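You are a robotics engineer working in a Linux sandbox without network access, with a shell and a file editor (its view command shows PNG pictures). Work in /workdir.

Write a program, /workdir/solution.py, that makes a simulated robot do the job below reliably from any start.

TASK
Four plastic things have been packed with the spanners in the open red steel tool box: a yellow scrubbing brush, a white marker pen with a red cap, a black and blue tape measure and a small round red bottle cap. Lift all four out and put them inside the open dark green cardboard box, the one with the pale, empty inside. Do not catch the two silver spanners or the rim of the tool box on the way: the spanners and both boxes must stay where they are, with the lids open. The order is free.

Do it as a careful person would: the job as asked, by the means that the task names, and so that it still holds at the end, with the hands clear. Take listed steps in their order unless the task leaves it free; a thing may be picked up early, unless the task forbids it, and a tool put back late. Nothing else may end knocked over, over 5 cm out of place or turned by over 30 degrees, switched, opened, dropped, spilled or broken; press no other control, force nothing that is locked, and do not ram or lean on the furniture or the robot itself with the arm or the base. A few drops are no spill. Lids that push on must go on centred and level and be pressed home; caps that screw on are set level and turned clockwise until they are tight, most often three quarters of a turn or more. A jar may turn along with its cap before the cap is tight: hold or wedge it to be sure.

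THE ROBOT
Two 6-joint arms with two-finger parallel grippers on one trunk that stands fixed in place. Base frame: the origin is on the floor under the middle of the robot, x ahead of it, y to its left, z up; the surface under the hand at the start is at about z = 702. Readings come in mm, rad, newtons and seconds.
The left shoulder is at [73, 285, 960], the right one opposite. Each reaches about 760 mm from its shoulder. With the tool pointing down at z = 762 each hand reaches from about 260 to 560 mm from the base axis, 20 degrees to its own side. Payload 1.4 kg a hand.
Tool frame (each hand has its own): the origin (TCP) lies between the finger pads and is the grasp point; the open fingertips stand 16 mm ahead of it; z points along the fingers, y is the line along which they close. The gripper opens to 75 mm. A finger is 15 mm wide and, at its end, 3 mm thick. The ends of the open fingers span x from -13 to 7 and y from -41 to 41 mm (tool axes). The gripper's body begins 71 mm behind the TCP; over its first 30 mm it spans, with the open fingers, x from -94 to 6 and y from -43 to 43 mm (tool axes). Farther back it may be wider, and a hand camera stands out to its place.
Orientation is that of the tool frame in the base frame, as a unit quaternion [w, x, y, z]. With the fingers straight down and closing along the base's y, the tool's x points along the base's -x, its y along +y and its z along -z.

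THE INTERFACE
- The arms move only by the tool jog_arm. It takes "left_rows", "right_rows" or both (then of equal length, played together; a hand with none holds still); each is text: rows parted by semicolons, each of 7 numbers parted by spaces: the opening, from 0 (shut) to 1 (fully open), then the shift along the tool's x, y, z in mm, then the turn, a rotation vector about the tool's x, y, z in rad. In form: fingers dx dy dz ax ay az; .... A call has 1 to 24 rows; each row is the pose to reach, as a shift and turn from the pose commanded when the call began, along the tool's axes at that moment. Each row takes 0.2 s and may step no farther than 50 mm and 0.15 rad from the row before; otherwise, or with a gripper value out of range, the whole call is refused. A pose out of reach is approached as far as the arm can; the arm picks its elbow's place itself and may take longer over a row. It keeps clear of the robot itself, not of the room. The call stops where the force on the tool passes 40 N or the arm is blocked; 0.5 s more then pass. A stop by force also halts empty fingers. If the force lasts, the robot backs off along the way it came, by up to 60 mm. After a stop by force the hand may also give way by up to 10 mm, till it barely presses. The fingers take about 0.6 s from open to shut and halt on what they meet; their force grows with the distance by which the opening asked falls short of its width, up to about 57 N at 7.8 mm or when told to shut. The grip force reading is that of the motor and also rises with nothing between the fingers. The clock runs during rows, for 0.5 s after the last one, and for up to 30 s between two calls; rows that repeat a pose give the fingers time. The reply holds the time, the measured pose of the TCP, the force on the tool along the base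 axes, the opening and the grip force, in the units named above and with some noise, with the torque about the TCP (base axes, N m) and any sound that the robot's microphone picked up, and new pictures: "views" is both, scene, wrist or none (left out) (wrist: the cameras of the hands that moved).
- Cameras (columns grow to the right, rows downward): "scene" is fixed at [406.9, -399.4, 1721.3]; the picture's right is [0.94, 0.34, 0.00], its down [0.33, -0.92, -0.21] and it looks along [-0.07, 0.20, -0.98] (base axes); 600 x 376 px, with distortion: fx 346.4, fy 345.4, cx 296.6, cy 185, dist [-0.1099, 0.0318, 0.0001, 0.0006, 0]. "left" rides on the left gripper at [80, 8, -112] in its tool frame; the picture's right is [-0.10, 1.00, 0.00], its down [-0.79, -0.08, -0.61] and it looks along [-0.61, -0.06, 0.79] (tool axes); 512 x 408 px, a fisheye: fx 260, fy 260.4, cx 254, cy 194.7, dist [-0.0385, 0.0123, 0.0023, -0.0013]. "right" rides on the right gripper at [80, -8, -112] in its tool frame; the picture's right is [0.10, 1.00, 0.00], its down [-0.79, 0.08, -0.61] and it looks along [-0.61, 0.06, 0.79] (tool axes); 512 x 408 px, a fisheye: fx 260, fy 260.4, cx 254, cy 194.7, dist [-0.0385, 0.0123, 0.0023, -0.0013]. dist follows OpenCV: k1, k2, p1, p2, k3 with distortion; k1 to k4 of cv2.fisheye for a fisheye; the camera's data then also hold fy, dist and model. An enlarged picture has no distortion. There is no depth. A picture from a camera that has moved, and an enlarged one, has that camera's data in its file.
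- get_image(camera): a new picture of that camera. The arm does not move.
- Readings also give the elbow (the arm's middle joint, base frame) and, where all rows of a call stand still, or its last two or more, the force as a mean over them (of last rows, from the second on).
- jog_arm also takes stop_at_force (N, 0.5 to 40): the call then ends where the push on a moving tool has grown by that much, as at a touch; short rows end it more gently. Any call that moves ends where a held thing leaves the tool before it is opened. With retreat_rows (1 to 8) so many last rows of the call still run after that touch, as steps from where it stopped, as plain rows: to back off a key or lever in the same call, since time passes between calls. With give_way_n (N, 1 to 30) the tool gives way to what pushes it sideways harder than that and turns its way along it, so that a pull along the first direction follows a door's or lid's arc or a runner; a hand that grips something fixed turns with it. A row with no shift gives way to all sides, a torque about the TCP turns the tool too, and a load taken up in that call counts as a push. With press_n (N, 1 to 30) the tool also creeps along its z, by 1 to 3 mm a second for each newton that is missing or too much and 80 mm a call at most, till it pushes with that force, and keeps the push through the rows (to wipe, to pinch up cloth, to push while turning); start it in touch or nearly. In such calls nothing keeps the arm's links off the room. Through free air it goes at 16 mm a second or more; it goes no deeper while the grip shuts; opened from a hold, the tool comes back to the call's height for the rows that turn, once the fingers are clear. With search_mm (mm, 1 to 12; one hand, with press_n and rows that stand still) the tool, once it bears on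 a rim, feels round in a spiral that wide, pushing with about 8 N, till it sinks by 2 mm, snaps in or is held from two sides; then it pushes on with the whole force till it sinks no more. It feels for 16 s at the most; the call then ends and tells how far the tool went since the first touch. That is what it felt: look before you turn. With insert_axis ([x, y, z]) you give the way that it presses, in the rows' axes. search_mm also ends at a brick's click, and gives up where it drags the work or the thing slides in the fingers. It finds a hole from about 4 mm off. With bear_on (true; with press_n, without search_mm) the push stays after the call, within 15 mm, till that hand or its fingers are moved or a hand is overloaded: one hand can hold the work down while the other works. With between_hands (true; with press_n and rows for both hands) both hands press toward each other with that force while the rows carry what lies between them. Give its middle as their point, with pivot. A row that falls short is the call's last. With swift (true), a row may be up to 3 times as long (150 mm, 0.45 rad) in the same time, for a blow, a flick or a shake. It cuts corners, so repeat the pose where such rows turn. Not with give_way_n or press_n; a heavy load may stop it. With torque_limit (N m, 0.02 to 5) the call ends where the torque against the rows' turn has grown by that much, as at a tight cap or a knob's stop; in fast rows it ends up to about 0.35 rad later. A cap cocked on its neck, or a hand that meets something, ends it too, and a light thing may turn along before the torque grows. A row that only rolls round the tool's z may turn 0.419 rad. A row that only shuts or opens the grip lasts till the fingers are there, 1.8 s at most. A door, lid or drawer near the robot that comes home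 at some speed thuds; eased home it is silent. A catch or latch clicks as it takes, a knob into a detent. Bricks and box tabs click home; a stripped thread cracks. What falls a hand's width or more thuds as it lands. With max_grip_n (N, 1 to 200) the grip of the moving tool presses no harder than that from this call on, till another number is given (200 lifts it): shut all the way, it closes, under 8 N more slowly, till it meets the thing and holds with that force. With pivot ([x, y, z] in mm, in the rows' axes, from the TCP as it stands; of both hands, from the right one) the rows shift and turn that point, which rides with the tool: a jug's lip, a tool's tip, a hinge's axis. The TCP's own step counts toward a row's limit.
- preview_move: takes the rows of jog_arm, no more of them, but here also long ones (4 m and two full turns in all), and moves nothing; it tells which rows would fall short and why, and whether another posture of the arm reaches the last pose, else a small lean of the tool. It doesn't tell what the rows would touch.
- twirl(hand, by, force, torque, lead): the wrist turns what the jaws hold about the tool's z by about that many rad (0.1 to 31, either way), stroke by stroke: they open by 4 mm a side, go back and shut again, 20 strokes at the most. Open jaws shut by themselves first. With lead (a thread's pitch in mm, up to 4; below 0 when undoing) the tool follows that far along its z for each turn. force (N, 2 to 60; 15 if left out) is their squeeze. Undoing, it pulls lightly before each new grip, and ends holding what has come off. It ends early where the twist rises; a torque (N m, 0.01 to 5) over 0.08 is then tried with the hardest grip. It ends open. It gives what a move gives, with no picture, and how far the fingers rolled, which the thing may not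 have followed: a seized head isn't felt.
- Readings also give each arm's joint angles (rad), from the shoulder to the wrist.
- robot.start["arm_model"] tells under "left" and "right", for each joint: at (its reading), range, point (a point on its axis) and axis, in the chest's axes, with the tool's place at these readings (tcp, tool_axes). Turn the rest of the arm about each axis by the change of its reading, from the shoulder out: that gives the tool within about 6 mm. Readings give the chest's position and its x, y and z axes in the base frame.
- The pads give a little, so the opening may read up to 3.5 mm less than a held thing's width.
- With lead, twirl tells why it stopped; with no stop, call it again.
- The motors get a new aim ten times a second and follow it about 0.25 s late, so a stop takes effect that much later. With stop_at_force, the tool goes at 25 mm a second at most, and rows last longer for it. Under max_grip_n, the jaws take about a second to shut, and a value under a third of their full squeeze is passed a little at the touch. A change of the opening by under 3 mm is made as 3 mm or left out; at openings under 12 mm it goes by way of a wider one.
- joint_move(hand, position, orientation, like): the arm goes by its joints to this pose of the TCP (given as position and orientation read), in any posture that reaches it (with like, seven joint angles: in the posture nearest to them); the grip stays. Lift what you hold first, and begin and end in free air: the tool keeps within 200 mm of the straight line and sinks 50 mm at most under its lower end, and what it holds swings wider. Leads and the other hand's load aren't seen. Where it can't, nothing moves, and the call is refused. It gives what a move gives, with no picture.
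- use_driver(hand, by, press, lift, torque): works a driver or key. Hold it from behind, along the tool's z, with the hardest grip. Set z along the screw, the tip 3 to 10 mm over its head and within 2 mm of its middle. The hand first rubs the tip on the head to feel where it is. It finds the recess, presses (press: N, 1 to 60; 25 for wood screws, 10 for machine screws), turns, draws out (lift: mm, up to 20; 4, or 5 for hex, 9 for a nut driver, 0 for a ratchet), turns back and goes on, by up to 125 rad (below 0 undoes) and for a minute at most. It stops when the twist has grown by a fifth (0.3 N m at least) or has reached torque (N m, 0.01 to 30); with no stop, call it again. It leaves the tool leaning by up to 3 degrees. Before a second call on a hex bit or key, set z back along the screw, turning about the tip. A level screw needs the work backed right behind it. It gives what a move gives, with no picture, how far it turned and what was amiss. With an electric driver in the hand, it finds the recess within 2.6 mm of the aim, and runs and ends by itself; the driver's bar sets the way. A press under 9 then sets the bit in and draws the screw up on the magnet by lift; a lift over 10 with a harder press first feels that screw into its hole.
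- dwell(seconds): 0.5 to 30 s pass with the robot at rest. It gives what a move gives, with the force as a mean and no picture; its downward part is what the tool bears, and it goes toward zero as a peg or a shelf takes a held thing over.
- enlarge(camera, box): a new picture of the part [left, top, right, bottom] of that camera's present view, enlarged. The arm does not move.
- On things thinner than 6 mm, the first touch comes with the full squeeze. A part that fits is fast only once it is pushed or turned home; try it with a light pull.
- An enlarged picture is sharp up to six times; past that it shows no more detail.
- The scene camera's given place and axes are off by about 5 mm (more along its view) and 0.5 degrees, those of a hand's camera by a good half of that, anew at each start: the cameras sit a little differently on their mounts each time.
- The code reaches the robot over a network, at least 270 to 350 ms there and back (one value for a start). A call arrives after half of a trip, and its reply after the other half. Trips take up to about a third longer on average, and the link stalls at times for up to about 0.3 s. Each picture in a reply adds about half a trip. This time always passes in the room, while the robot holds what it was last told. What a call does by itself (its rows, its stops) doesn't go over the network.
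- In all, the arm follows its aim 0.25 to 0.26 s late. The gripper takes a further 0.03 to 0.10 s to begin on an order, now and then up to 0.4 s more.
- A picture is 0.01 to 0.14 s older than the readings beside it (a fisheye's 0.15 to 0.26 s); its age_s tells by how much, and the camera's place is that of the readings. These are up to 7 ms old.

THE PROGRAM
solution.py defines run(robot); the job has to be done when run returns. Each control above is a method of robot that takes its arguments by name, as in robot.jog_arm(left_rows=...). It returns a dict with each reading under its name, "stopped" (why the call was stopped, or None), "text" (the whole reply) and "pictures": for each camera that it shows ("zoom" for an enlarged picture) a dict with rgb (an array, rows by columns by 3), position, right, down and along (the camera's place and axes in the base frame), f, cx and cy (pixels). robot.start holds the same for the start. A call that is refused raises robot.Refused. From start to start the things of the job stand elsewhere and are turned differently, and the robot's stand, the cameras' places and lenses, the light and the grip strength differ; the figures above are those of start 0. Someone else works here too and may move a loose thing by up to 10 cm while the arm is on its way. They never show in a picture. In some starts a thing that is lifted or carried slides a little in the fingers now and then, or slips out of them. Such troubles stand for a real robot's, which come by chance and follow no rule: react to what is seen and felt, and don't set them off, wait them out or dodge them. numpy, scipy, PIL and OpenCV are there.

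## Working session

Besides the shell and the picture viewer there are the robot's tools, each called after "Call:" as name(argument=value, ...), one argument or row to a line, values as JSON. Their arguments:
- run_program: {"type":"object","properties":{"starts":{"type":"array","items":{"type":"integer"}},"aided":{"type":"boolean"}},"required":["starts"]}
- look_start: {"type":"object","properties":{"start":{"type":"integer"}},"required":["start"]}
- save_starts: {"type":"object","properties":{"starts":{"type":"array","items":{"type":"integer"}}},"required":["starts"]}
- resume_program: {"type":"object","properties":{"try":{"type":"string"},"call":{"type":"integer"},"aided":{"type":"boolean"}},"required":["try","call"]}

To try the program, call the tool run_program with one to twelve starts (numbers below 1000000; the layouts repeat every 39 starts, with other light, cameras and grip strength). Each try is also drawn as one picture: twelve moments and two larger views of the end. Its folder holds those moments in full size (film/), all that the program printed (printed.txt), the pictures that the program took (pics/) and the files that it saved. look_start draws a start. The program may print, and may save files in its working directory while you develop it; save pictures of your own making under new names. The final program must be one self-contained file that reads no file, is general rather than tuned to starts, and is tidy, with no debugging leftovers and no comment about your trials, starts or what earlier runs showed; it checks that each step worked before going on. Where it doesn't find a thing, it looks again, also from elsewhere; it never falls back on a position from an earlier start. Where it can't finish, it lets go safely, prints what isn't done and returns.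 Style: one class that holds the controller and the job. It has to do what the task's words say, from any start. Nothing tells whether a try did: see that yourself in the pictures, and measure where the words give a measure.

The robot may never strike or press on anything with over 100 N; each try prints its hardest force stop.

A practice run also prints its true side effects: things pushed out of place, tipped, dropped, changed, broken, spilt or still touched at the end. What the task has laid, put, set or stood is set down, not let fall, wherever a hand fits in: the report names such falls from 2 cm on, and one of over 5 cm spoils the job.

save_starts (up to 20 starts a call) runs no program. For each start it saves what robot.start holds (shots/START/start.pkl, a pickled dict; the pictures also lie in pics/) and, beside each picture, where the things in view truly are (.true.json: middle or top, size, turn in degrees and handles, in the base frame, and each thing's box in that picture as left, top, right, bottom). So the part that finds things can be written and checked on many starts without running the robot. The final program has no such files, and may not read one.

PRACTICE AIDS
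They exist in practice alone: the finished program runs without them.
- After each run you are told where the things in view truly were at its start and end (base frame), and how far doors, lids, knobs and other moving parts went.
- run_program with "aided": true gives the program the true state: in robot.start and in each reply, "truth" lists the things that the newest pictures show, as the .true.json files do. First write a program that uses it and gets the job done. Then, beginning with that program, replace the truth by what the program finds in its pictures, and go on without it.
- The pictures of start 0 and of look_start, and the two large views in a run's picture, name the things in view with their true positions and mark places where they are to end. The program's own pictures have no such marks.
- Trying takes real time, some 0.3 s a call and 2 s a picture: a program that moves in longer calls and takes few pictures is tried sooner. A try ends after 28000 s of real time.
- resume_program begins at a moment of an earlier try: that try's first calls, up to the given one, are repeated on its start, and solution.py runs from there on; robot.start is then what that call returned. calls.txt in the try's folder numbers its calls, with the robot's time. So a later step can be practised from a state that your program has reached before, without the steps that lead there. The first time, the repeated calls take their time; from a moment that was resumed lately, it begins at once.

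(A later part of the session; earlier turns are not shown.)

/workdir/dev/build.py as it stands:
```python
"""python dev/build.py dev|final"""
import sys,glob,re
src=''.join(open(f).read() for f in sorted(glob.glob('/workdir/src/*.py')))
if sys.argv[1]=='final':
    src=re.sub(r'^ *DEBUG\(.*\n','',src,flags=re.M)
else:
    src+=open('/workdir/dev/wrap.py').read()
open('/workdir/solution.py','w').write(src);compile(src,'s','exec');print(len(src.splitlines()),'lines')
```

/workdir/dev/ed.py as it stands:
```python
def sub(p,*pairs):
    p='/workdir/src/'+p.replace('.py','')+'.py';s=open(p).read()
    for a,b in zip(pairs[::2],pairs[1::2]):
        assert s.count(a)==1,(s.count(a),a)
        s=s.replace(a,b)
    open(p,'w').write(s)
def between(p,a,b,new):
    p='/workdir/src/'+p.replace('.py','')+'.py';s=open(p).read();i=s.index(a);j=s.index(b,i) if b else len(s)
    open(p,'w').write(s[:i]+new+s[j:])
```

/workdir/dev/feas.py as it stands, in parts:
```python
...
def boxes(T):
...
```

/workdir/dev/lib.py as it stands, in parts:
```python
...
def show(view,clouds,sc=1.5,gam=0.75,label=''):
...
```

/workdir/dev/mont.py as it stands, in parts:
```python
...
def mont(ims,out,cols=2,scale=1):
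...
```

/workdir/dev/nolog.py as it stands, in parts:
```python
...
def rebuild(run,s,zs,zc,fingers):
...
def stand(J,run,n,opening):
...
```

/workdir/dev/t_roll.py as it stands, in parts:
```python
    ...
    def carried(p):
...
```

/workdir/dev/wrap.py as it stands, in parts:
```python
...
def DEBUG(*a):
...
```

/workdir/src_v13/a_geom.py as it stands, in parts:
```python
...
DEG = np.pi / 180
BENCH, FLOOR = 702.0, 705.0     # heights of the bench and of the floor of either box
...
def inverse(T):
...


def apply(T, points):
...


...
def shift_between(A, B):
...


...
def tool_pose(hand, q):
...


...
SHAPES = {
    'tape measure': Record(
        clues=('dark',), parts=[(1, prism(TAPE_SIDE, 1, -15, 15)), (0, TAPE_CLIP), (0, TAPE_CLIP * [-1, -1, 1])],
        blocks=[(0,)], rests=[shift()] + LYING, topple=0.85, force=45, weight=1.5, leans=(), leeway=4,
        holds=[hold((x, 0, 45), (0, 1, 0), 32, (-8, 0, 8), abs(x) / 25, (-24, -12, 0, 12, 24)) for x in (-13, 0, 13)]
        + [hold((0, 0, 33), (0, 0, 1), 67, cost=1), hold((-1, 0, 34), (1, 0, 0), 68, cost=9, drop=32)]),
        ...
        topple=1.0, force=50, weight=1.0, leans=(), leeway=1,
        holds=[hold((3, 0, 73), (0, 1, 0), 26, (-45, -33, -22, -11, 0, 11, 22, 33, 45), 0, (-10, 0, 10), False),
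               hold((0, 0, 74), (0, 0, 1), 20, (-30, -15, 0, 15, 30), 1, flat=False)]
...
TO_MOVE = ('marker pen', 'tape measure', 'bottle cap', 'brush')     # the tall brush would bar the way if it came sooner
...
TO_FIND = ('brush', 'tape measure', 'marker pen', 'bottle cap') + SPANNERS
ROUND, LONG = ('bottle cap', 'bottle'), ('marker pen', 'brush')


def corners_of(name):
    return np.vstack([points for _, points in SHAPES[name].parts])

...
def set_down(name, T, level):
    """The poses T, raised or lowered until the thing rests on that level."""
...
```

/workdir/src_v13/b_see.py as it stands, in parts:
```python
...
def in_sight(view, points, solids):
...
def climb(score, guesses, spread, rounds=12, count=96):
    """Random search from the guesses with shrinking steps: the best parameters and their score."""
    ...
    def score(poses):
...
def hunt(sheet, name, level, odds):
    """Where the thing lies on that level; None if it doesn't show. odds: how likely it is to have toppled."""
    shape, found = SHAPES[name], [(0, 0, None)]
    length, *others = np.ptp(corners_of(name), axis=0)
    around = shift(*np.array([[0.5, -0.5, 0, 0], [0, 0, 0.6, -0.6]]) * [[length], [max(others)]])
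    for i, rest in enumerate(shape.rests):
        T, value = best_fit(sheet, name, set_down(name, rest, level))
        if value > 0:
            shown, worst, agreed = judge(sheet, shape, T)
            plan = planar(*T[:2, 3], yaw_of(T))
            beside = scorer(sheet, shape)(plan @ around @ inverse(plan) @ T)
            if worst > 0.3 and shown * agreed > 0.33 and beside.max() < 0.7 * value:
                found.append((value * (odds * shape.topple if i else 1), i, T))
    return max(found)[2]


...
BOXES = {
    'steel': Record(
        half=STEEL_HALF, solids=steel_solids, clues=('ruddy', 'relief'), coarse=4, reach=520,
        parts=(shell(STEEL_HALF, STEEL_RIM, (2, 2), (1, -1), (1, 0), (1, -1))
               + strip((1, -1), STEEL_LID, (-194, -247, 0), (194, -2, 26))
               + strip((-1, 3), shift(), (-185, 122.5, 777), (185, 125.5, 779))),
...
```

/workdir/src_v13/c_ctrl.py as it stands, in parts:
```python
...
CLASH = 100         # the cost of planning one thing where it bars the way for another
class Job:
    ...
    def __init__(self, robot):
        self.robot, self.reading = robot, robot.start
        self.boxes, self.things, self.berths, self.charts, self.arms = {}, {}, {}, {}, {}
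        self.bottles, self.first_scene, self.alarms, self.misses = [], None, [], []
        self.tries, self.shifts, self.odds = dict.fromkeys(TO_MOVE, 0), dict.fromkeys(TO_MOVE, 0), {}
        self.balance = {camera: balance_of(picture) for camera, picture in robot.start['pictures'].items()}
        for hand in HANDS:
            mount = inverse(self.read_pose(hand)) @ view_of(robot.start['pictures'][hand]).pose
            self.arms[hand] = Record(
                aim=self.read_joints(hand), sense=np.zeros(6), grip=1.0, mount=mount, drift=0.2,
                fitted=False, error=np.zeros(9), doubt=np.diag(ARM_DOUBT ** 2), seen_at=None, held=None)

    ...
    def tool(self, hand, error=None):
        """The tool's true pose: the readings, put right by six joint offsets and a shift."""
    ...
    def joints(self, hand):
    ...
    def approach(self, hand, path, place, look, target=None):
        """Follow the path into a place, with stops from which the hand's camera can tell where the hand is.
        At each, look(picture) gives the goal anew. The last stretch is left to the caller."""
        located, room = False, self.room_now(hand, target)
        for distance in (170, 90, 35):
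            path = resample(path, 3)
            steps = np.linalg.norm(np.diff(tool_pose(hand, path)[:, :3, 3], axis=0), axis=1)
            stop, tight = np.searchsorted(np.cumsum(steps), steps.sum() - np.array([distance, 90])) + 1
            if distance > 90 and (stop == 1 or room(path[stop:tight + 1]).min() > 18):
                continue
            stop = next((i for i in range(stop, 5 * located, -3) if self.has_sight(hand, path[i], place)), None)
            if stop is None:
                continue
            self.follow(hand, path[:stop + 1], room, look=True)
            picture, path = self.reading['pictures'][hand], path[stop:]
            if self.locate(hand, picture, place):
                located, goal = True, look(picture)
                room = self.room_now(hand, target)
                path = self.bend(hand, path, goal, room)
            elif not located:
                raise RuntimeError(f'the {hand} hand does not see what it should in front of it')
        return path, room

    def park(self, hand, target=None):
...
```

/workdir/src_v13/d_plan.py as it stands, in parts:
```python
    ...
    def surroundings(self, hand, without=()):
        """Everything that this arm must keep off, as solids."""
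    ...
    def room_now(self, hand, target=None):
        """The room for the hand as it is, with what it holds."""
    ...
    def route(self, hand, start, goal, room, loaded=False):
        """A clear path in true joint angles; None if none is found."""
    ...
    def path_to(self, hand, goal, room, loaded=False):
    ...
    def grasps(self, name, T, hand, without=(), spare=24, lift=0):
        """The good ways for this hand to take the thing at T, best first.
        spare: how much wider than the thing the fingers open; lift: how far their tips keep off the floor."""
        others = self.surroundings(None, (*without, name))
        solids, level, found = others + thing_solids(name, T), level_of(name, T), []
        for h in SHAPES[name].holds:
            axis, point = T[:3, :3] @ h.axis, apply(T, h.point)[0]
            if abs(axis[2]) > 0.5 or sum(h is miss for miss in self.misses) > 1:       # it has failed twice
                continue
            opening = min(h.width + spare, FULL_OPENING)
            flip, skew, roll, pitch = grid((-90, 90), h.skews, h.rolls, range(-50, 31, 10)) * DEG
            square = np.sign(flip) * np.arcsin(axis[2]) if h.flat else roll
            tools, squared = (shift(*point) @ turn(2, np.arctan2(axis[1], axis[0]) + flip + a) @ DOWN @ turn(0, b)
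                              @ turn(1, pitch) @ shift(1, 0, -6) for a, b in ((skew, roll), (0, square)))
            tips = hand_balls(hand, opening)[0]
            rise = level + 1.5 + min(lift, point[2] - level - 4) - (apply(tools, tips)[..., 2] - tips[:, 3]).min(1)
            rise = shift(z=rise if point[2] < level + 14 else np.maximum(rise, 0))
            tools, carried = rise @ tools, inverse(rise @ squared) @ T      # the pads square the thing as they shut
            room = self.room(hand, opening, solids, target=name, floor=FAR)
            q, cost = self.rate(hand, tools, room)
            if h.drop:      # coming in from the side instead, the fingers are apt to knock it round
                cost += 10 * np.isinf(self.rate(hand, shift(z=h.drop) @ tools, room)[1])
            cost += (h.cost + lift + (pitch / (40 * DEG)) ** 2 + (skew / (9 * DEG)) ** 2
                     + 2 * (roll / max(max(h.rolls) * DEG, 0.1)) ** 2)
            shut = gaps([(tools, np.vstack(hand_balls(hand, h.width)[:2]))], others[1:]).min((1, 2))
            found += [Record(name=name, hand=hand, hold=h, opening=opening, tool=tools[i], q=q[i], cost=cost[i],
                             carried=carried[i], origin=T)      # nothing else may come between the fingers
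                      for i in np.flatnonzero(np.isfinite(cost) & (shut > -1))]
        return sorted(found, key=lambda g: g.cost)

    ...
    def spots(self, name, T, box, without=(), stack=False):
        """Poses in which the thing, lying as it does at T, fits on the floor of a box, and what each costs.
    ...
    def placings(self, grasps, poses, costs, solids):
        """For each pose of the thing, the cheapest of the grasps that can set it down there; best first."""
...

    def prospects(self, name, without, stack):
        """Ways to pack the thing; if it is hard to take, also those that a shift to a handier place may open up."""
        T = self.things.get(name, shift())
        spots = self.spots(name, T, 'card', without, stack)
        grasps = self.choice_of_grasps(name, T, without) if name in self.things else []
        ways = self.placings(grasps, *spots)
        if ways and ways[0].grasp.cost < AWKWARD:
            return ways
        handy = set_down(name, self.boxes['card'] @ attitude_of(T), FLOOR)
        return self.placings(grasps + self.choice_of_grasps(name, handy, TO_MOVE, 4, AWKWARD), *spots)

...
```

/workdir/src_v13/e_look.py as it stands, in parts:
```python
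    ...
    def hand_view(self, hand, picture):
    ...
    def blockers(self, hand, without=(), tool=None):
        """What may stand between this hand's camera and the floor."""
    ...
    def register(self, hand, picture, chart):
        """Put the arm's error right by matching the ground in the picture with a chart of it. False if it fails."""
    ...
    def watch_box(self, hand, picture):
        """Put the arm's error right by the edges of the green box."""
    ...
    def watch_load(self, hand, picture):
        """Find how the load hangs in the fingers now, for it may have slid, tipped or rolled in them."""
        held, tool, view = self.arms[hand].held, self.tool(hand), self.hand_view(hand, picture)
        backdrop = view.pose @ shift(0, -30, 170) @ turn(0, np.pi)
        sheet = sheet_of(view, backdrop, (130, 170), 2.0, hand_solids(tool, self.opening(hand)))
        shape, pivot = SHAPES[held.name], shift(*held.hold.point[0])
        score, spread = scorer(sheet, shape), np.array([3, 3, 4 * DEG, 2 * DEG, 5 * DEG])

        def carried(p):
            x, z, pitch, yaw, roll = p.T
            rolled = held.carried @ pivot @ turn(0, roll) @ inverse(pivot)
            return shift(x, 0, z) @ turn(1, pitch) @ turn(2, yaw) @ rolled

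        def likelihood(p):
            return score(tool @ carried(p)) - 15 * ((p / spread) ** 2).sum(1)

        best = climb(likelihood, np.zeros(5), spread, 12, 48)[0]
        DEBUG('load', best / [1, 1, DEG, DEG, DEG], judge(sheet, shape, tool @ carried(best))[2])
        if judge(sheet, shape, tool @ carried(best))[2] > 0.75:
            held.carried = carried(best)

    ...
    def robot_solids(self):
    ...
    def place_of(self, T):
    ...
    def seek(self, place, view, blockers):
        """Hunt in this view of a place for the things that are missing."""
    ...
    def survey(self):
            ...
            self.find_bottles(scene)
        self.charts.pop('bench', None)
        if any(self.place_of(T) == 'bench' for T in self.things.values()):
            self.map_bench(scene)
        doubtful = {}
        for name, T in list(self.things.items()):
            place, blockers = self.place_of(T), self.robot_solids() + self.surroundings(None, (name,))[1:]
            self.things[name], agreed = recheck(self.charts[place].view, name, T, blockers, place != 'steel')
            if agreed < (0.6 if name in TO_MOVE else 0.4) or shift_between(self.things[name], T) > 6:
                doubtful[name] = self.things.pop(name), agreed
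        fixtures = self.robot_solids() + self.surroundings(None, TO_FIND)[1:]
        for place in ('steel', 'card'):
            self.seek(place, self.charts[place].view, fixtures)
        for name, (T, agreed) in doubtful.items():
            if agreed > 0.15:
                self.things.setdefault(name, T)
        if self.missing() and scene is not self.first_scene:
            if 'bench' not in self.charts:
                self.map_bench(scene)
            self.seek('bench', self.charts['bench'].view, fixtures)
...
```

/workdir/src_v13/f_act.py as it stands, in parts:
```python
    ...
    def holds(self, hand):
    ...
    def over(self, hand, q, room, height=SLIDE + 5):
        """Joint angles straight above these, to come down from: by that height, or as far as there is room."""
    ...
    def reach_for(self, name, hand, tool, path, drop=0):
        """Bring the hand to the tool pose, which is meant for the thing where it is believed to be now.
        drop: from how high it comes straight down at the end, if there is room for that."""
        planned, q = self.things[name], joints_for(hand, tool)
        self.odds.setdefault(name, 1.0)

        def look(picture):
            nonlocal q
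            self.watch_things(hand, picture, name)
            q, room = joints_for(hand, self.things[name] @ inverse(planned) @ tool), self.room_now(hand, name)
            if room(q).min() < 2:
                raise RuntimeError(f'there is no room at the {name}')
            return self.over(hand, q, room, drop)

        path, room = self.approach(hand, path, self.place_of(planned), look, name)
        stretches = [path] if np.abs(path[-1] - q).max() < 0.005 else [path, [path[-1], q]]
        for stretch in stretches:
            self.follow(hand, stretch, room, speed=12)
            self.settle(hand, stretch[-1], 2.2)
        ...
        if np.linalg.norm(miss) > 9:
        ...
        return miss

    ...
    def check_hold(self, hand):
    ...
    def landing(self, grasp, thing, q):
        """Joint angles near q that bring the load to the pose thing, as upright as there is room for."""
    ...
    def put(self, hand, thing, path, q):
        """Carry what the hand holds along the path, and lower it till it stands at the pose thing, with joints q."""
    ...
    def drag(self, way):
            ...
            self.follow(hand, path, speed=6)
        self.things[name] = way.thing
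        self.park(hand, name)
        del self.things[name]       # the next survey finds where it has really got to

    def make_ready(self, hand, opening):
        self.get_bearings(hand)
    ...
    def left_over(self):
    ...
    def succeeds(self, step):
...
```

```bash
cd /workdir && cat > /tmp/e1.py <<'EOF'
from ed import *
sub('a_geom',
"(-45, -33, -22, -11, 0, 11, 22, 33, 45), 0, (-10, 0, 10), False),",
"(0, -11, 11, -22, 22, -33, 33, -39, 39, -45, 45), 0, (-10, 0, 10), False),")
sub('d_plan',
"""                     + 2 * (roll / max(max(h.rolls) * DEG, 0.1)) ** 2)
""",
"""                     + 2 * (roll / max(max(h.rolls) * DEG, 0.1)) ** 2
                     + (roll / (36 * DEG)) ** 8)        # pads that are far off square can twist the thing round
""")
sub('b_see',
"""            if worst > 0.3 and shown * agreed > 0.33 and beside.max() < 0.7 * value:
                found.append((value * (odds * shape.topple if i else 1), i, T))
""",
"""            if worst > 0.3 and beside.max() < 0.7 * value:
                found.append((value * (odds * shape.topple if i else 1), i, T if shown * agreed > 0.33 else None))
""",
"None if it doesn't show. odds:", "None if too little shows. odds:")
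sub('c_ctrl',
"""            picture, path = self.reading['pictures'][hand], path[stop:]
""",
"""            picture, path = self.reading['pictures'][hand], path[stop:]
            if self.arms[hand].held:
                self.watch_load(hand, picture)
""")
sub('e_look',
"""        held, tool, view = self.arms[hand].held, self.tool(hand), self.hand_view(hand, picture)
""",
"""        held, tool, view = self.arms[hand].held, self.tool(hand), self.hand_view(hand, picture)
        self.check_hold(hand)
        if held.name != 'brush':        # only its rounded handle lets a load swing far
            return
""",
"""            return score(tool @ carried(p)) - 15 * ((p / spread) ** 2).sum(1)

        best = climb(likelihood, np.zeros(5), spread, 12, 48)[0]
""",
"""            return score(tool @ carried(p)) - 15 * ((p / spread / [1, 1, 1, 1, 5]) ** 2).sum(1)

        best = climb(likelihood, np.outer(np.arange(-56, 57, 8), [0, 0, 0, 0, DEG]), spread, 12, 64)[0]
""")
EOF
./py /tmp/e1.py; grep -n "def landing" -A52 src/f_act.py; grep -n "def free_hands" -A12 src/f_act.py; grep -n "def succeeds" -A25 src/f_act.py
```

```text
58:    def landing(self, grasp, thing, q):
59-        """Joint angles near q that bring the load to the pose thing, as upright as there is room for."""
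60-        hand, name, shares = grasp.hand, grasp.name, np.linspace(0, 1, 5)
61-        tilt = twist_of(inverse(thing) @ tool_pose(hand, q) @ grasp.carried) * [0, 0, 0, 1, 1, 1]
62-        poses = set_down(name, thing @ np.array([pose_of(tilt * share) for share in shares]), level_of(name, thing))
63-        choice = joints_for(hand, poses @ inverse(grasp.carried))
64-        cost = risk(self.room_with(grasp)(choice)).sum(1) + risk(100 * self.slack(hand, choice), 12)
65-        DEBUG('landing', tilt[3:] / DEG, cost)
66-        return choice[np.argmin(cost + (shares * np.linalg.norm(tilt) / (5 * DEG)) ** 2)]
67-
68-    def put(self, hand, thing, path, q):
69-        """Carry what the hand holds along the path, and lower it till it stands at the pose thing, with joints q."""
70-        held = self.arms[hand].held
71-
72-        def look(picture):
73-            nonlocal q
74-            self.check_hold(hand)
75-            if held.name == 'brush':        # its round handle lets it swing
76-                self.watch_load(hand, picture)
77-                q = self.landing(held, thing, q)
78-            return self.over(hand, q, self.room_with(held))
79-
80-        path, room = self.approach(hand, path, self.place_of(thing), look)
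81-        DEBUG('straight down', (tool_pose(hand, path[-1]) - tool_pose(hand, q))[2, 3] > 5)
82-        path, goal = resample([*path, q], 2), tool_pose(hand, q)
83-        above = max((tool_pose(hand, path)[:, 2, 3] > goal[2, 3] + SLIDE + 3).sum(), 2)
84-        self.follow(hand, path[:above], room, speed=12)
85-        self.settle(hand, path[above - 1], 3.5)
86-        self.check_hold(hand)
87-        self.follow(hand, [*path[above - 1:], joints_for(hand, shift(z=-4) @ goal)], speed=7)
88-        DEBUG('put', held.name, (self.tool(hand) - goal)[:3, 3], self.reading[hand + '_wrist_force'], self.opening(hand))
89-        self.relieve(hand)
90-        self.check_hold(hand)
91-        self.let_go(hand, shift(*(self.tool(hand) - goal)[:2, 3]) @ thing)
92-
93-    def let_go(self, hand, thing):
94-        """Open the fingers, with the thing at that pose, and take the hand away."""
95-        arm = self.arms[hand]
96-        held, arm.held = arm.held, None
97-        self.things[held.name] = thing
98-        self.set_grip(hand, max(held.hold.width, self.opening(hand)) + 12)
99-        if self.tool(hand)[2, 2] > -0.5:        # a finger lies under the thing, and is drawn out lengthwise
100-            room = self.room(hand, self.opening(hand), self.surroundings(hand, (held.name,)))
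101-            self.glide(hand, self.tool(hand) @ shift(z=-np.arange(0.0, 50, 2)), room)
102-            self.things[held.name] = settled(held.name, thing)
103-        self.park(hand, 'packed' if self.place_of(thing) == 'card' else held.name)
104-
105-    def choose(self, options, later):
106-        return self.leave_room(options, later)[0] if later else options[0]
107-
108-    def move(self, way, options=(), later=()):
109-        """Take a thing and set it down elsewhere. Nothing is lifted until there is a clear path for it."""
110-        for _ in range(4):
146:    def free_hands(self):
147-        """After a mishap: set down again, where it was taken, what a hand still holds."""
148-        for hand, arm in self.arms.items():
149-            if self.holds(hand):
150-                goal, room = self.landing(arm.held, arm.held.origin, arm.held.q), self.room_now(hand)
151-                path = self.path_to(hand, self.over(hand, goal, room), room, loaded=True)
152-                self.put(hand, arm.held.origin, path, goal)
153-            arm.held = None
154-
155-    # ----------------------------------------------------------------------------------------------- the job
156-
157-    def left_over(self):
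158-        return [name for name in TO_MOVE if name not in self.things or self.place_of(self.things[name]) != 'card']
198:    def succeeds(self, step):
199-        try:
200-            step()
201-        except Exception as trouble:
202-            print('Trouble:', trouble)
203-            DEBUG(traceback.format_exc(-3) if not isinstance(trouble, RuntimeError) else '')
204-            return False
205-        return True
206-
207-    def run(self):
208-        self.succeeds(self.set_out)
209-        mishaps = 0
210-        while mishaps < 4:
211-            mishaps = 0 if self.succeeds(self.take_stock) else mishaps + 1
212-            if not mishaps:
213-                if all(self.tries[name] >= 12 for name in self.left_over()):
214-                    break
215-                self.succeeds(self.advance)
216-        for hand in HANDS:
217-            self.succeeds(lambda: self.withdraw(hand))
218-        left = self.left_over()
219-        print('Not in the green box: ' + ', '.join(left) if left else 'All four things are in the green box.')
220-
221-    def withdraw(self, hand):
222-        """Lower what the hand may still hold as far as there is room, let go of it, and park."""
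223-        held = self.arms[hand].held
```

```bash
cd /workdir && cat > /tmp/e2.py <<'EOF'
from ed import *
sub('f_act',
"""        return choice[np.argmin(cost + (shares * np.linalg.norm(tilt) / (5 * DEG)) ** 2)]
""",
"""        best = np.argmin(cost + (shares * np.linalg.norm(tilt) / (5 * DEG)) ** 2)
        if abs(tilt[3]) * shares[best] > 22 * DEG or cost[best] > CLASH:
            raise RuntimeError(f'the {name} has twisted too far in the fingers')
        return choice[best]
""",
"""            self.check_hold(hand)
            if held.name == 'brush':        # its round handle lets it swing
                self.watch_load(hand, picture)
                q = self.landing(held, thing, q)
""",
"""            if held.name in SWINGING:
                q = self.landing(held, thing, q)
""",
"""        \"\"\"After a mishap: set down again, where it was taken, what a hand still holds.\"\"\"
        for hand, arm in self.arms.items():
            if self.holds(hand):
                goal, room = self.landing(arm.held, arm.held.origin, arm.held.q), self.room_now(hand)
                path = self.path_to(hand, self.over(hand, goal, room), room, loaded=True)
                self.put(hand, arm.held.origin, path, goal)
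            arm.held = None
""",
"""        \"\"\"After a mishap: set down what a hand still holds. Only the last thing gets a second try at the green box,
        as any other might bar the way there.\"\"\"
        for hand, arm in self.arms.items():
            if self.holds(hand):
                last, room = self.left_over() == [arm.held.name] and not self.mishaps, self.room_now(hand)
                for way in self.refuges(arm.held, BOXES if last else ['steel']):
                    path = self.route(hand, self.joints(hand), self.over(hand, way.q, room), room, loaded=True)
                    DEBUG('refuge', way.cost, way.thing[:3, 3], way.thing[2, 2], path is not None)
                    if path is not None:
                        self.put(hand, way.thing, path, way.q)
                        break
                else:
                    raise RuntimeError(f'there is no place for the {arm.held.name}')
            arm.held = None
""",
"""            print('Trouble:', trouble)
""",
"""            print('Trouble:', trouble)
            self.upset = True
""",
"""        mishaps = 0
        while mishaps < 4:
            mishaps = 0 if self.succeeds(self.take_stock) else mishaps + 1
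            if not mishaps:
""",
"""        while self.mishaps < 4:
            self.mishaps = 0 if self.succeeds(self.take_stock) else self.mishaps + 1
            if not self.mishaps:
""",
"""        stretches = [path] if""",
"""        if name in TWO_FACED:       # if the fingers now meet it too soon, it lies the other way
            self.odds[name] = 1.6 if planned[2, 2] > 0.9 else 1.0
        stretches = [path] if""",
"""        self.things[name] = way.thing
        self.park(hand, name)
""",
"""        self.things[name] = way.thing
        if name in TWO_FACED:
            self.odds[name] = 1.0
        self.park(hand, name)
""")
sub('e_look',
"""        if held.name != 'brush':        # only its rounded handle lets a load swing far
""",
"""        if held.name not in SWINGING:
""",
"""            if agreed < (0.6 if name in TO_MOVE else 0.4) or shift_between(self.things[name], T) > 6:
""",
"""            if self.upset and place == 'steel' and name in TO_MOVE and (agreed == 1 or name in TWO_FACED):
                agreed = 0      # a mishap may have changed what this view can't tell
            if agreed < (0.6 if name in TO_MOVE else 0.4) or shift_between(self.things[name], T) > 6:
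""",
"""        fixtures = self.robot_solids() + self.surroundings(None, TO_FIND)[1:]
""",
"""        self.upset, fixtures = False, self.robot_solids() + self.surroundings(None, TO_FIND)[1:]
""")
sub('a_geom',
"""ROUND, LONG = ('bottle cap', 'bottle'), ('marker pen', 'brush')
""",
"""ROUND, LONG = ('bottle cap', 'bottle'), ('marker pen', 'brush')
SWINGING = ('brush',)           # a rounded handle lets it swing in the fingers
TWO_FACED = ('bottle cap',)     # on its edge it shows much the same outline as upright
""")
sub('c_ctrl',
"""        self.bottles, self.first_scene, self.alarms, self.misses = [], None, [], []
""",
"""        self.bottles, self.first_scene, self.alarms, self.misses = [], None, [], []
        self.upset, self.mishaps = False, 0     # any trouble since the last survey; failed surveys in a row
""")
sub('d_plan',
"""    def prospects(self""",
"""    def refuges(self, held, boxes):
        \"\"\"Ways to set a load down in these boxes, in any attitude that suits how it hangs now, best first;
        and last of all where it was taken.\"\"\"
        name, ways = held.name, []
        for box, (i, rest) in product(boxes, enumerate(SHAPES[name].rests)):
            cost = 10 * bool(i) + 40 * (box == 'steel')
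            grasp = Record(**{**vars(held), 'origin': set_down(name, rest, FLOOR), 'cost': cost})
            ways += self.placings([grasp], *self.spots(name, rest, box, stack=box == 'card'))[:2]
        return sorted(ways, key=lambda way: way.cost) + [Record(thing=held.origin, q=held.q, cost=np.inf)]

    def prospects(self""")
EOF
./py /tmp/e2.py; python dev/build.py dev; cat > dev/t_35680c.py <<'EOF'
from nolog import *
run='040_start35680'
J=rebuild(run,35680,'099_zoom','098_zoom',{'left':'008_left'})
for place in ('steel','card'): J.seek(place,J.charts[place].view,J.robot_solids()+J.surroundings(None,TO_FIND)[1:])
for c in J.charts.values(): c.blockers=J.robot_solids()+J.surroundings(None)[1:]
for n in ('102_left','104_left'):
    h,p=stand(J,run,n,50);print(J.register(h,p,J.charts['steel']))
gs=J.grasps('brush',J.things['brush'],h);R=J.tool(h)[:3,:3]
print('best now',[(round(g.cost,1),round(np.arcsin((inverse(g.carried))[2,1])/DEG)) for g in gs[:5]])
g=min(gs,key=lambda g:np.abs(g.tool[:3,:3]-R).sum())
del J.things['brush']
h,p=stand(J,run,'108_left',16.5)
import copy;J.arms[h].held=copy.copy(g)
pickle.dump({k:getattr(J,k) for k in ('boxes','things','arms','charts')},open('dev/state35680.pkl','wb'))
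lib.DEBUG=lambda *a:print(*a)
arm0=copy.deepcopy(J.arms[h])
for k in range(3):
    J.arms[h]=copy.deepcopy(arm0);J.watch_load(h,p);print(J.watch_box(h,p))
v=J.hand_view(h,p);M=BOXES['card'].edges;T=J.boxes['card'];vis=in_sight(v,apply(T,M.mean(0)*[.96,.96,1]),J.blockers(h))
mont([show(v,[apply(T,M[0][vis]),apply(J.tool(h)@J.arms[h].held.carried,corners_of('brush'))],1.3)],'v/a.png',1)
t=time.time()
for w in J.refuges(J.arms[h].held,BOXES): print(round(w.cost,1),J.place_of(w.thing),w.thing[:3,3],round(w.thing[2,2],2),round(np.arccos(-tool_pose(h,w.q)[2,2])/DEG))
print(time.time()-t)
EOF
./py dev/t_35680c.py
```

```text
2061 lines
True
True
best now [(np.float64(5.2), -39), (np.float64(5.2), -39), (np.float64(5.4), 39), (np.float64(5.5), -39), (np.float64(5.6), 39)]
load [  2.9   9.   -8.3  -1.2 -33. ] 0.7055179
box [ 8.7  3.2 17.1] 0.7543859649122807
False
load [  1.7   9.5  -8.7   2.1 -49.8] 0.7687611
box [-0.8 -4.6  0.7] 1.0
True
load [  3.2   9.6 -12.9  -0.1 -49.2] 0.7999165
box [-0.8 -4.6  0.7] 1.0
True
44.9 steel [736.8 284.8 705. ] 1.0 88
47.3 steel [736.8 262.6 705. ] 1.0 87
55.3 steel [443.4 284.7 738.9] -0.17 12
57.9 steel [426.  284.7 738.9] -0.17 12
inf steel [713.5 254.8 705. ] 1.0 40
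2.051569938659668
```

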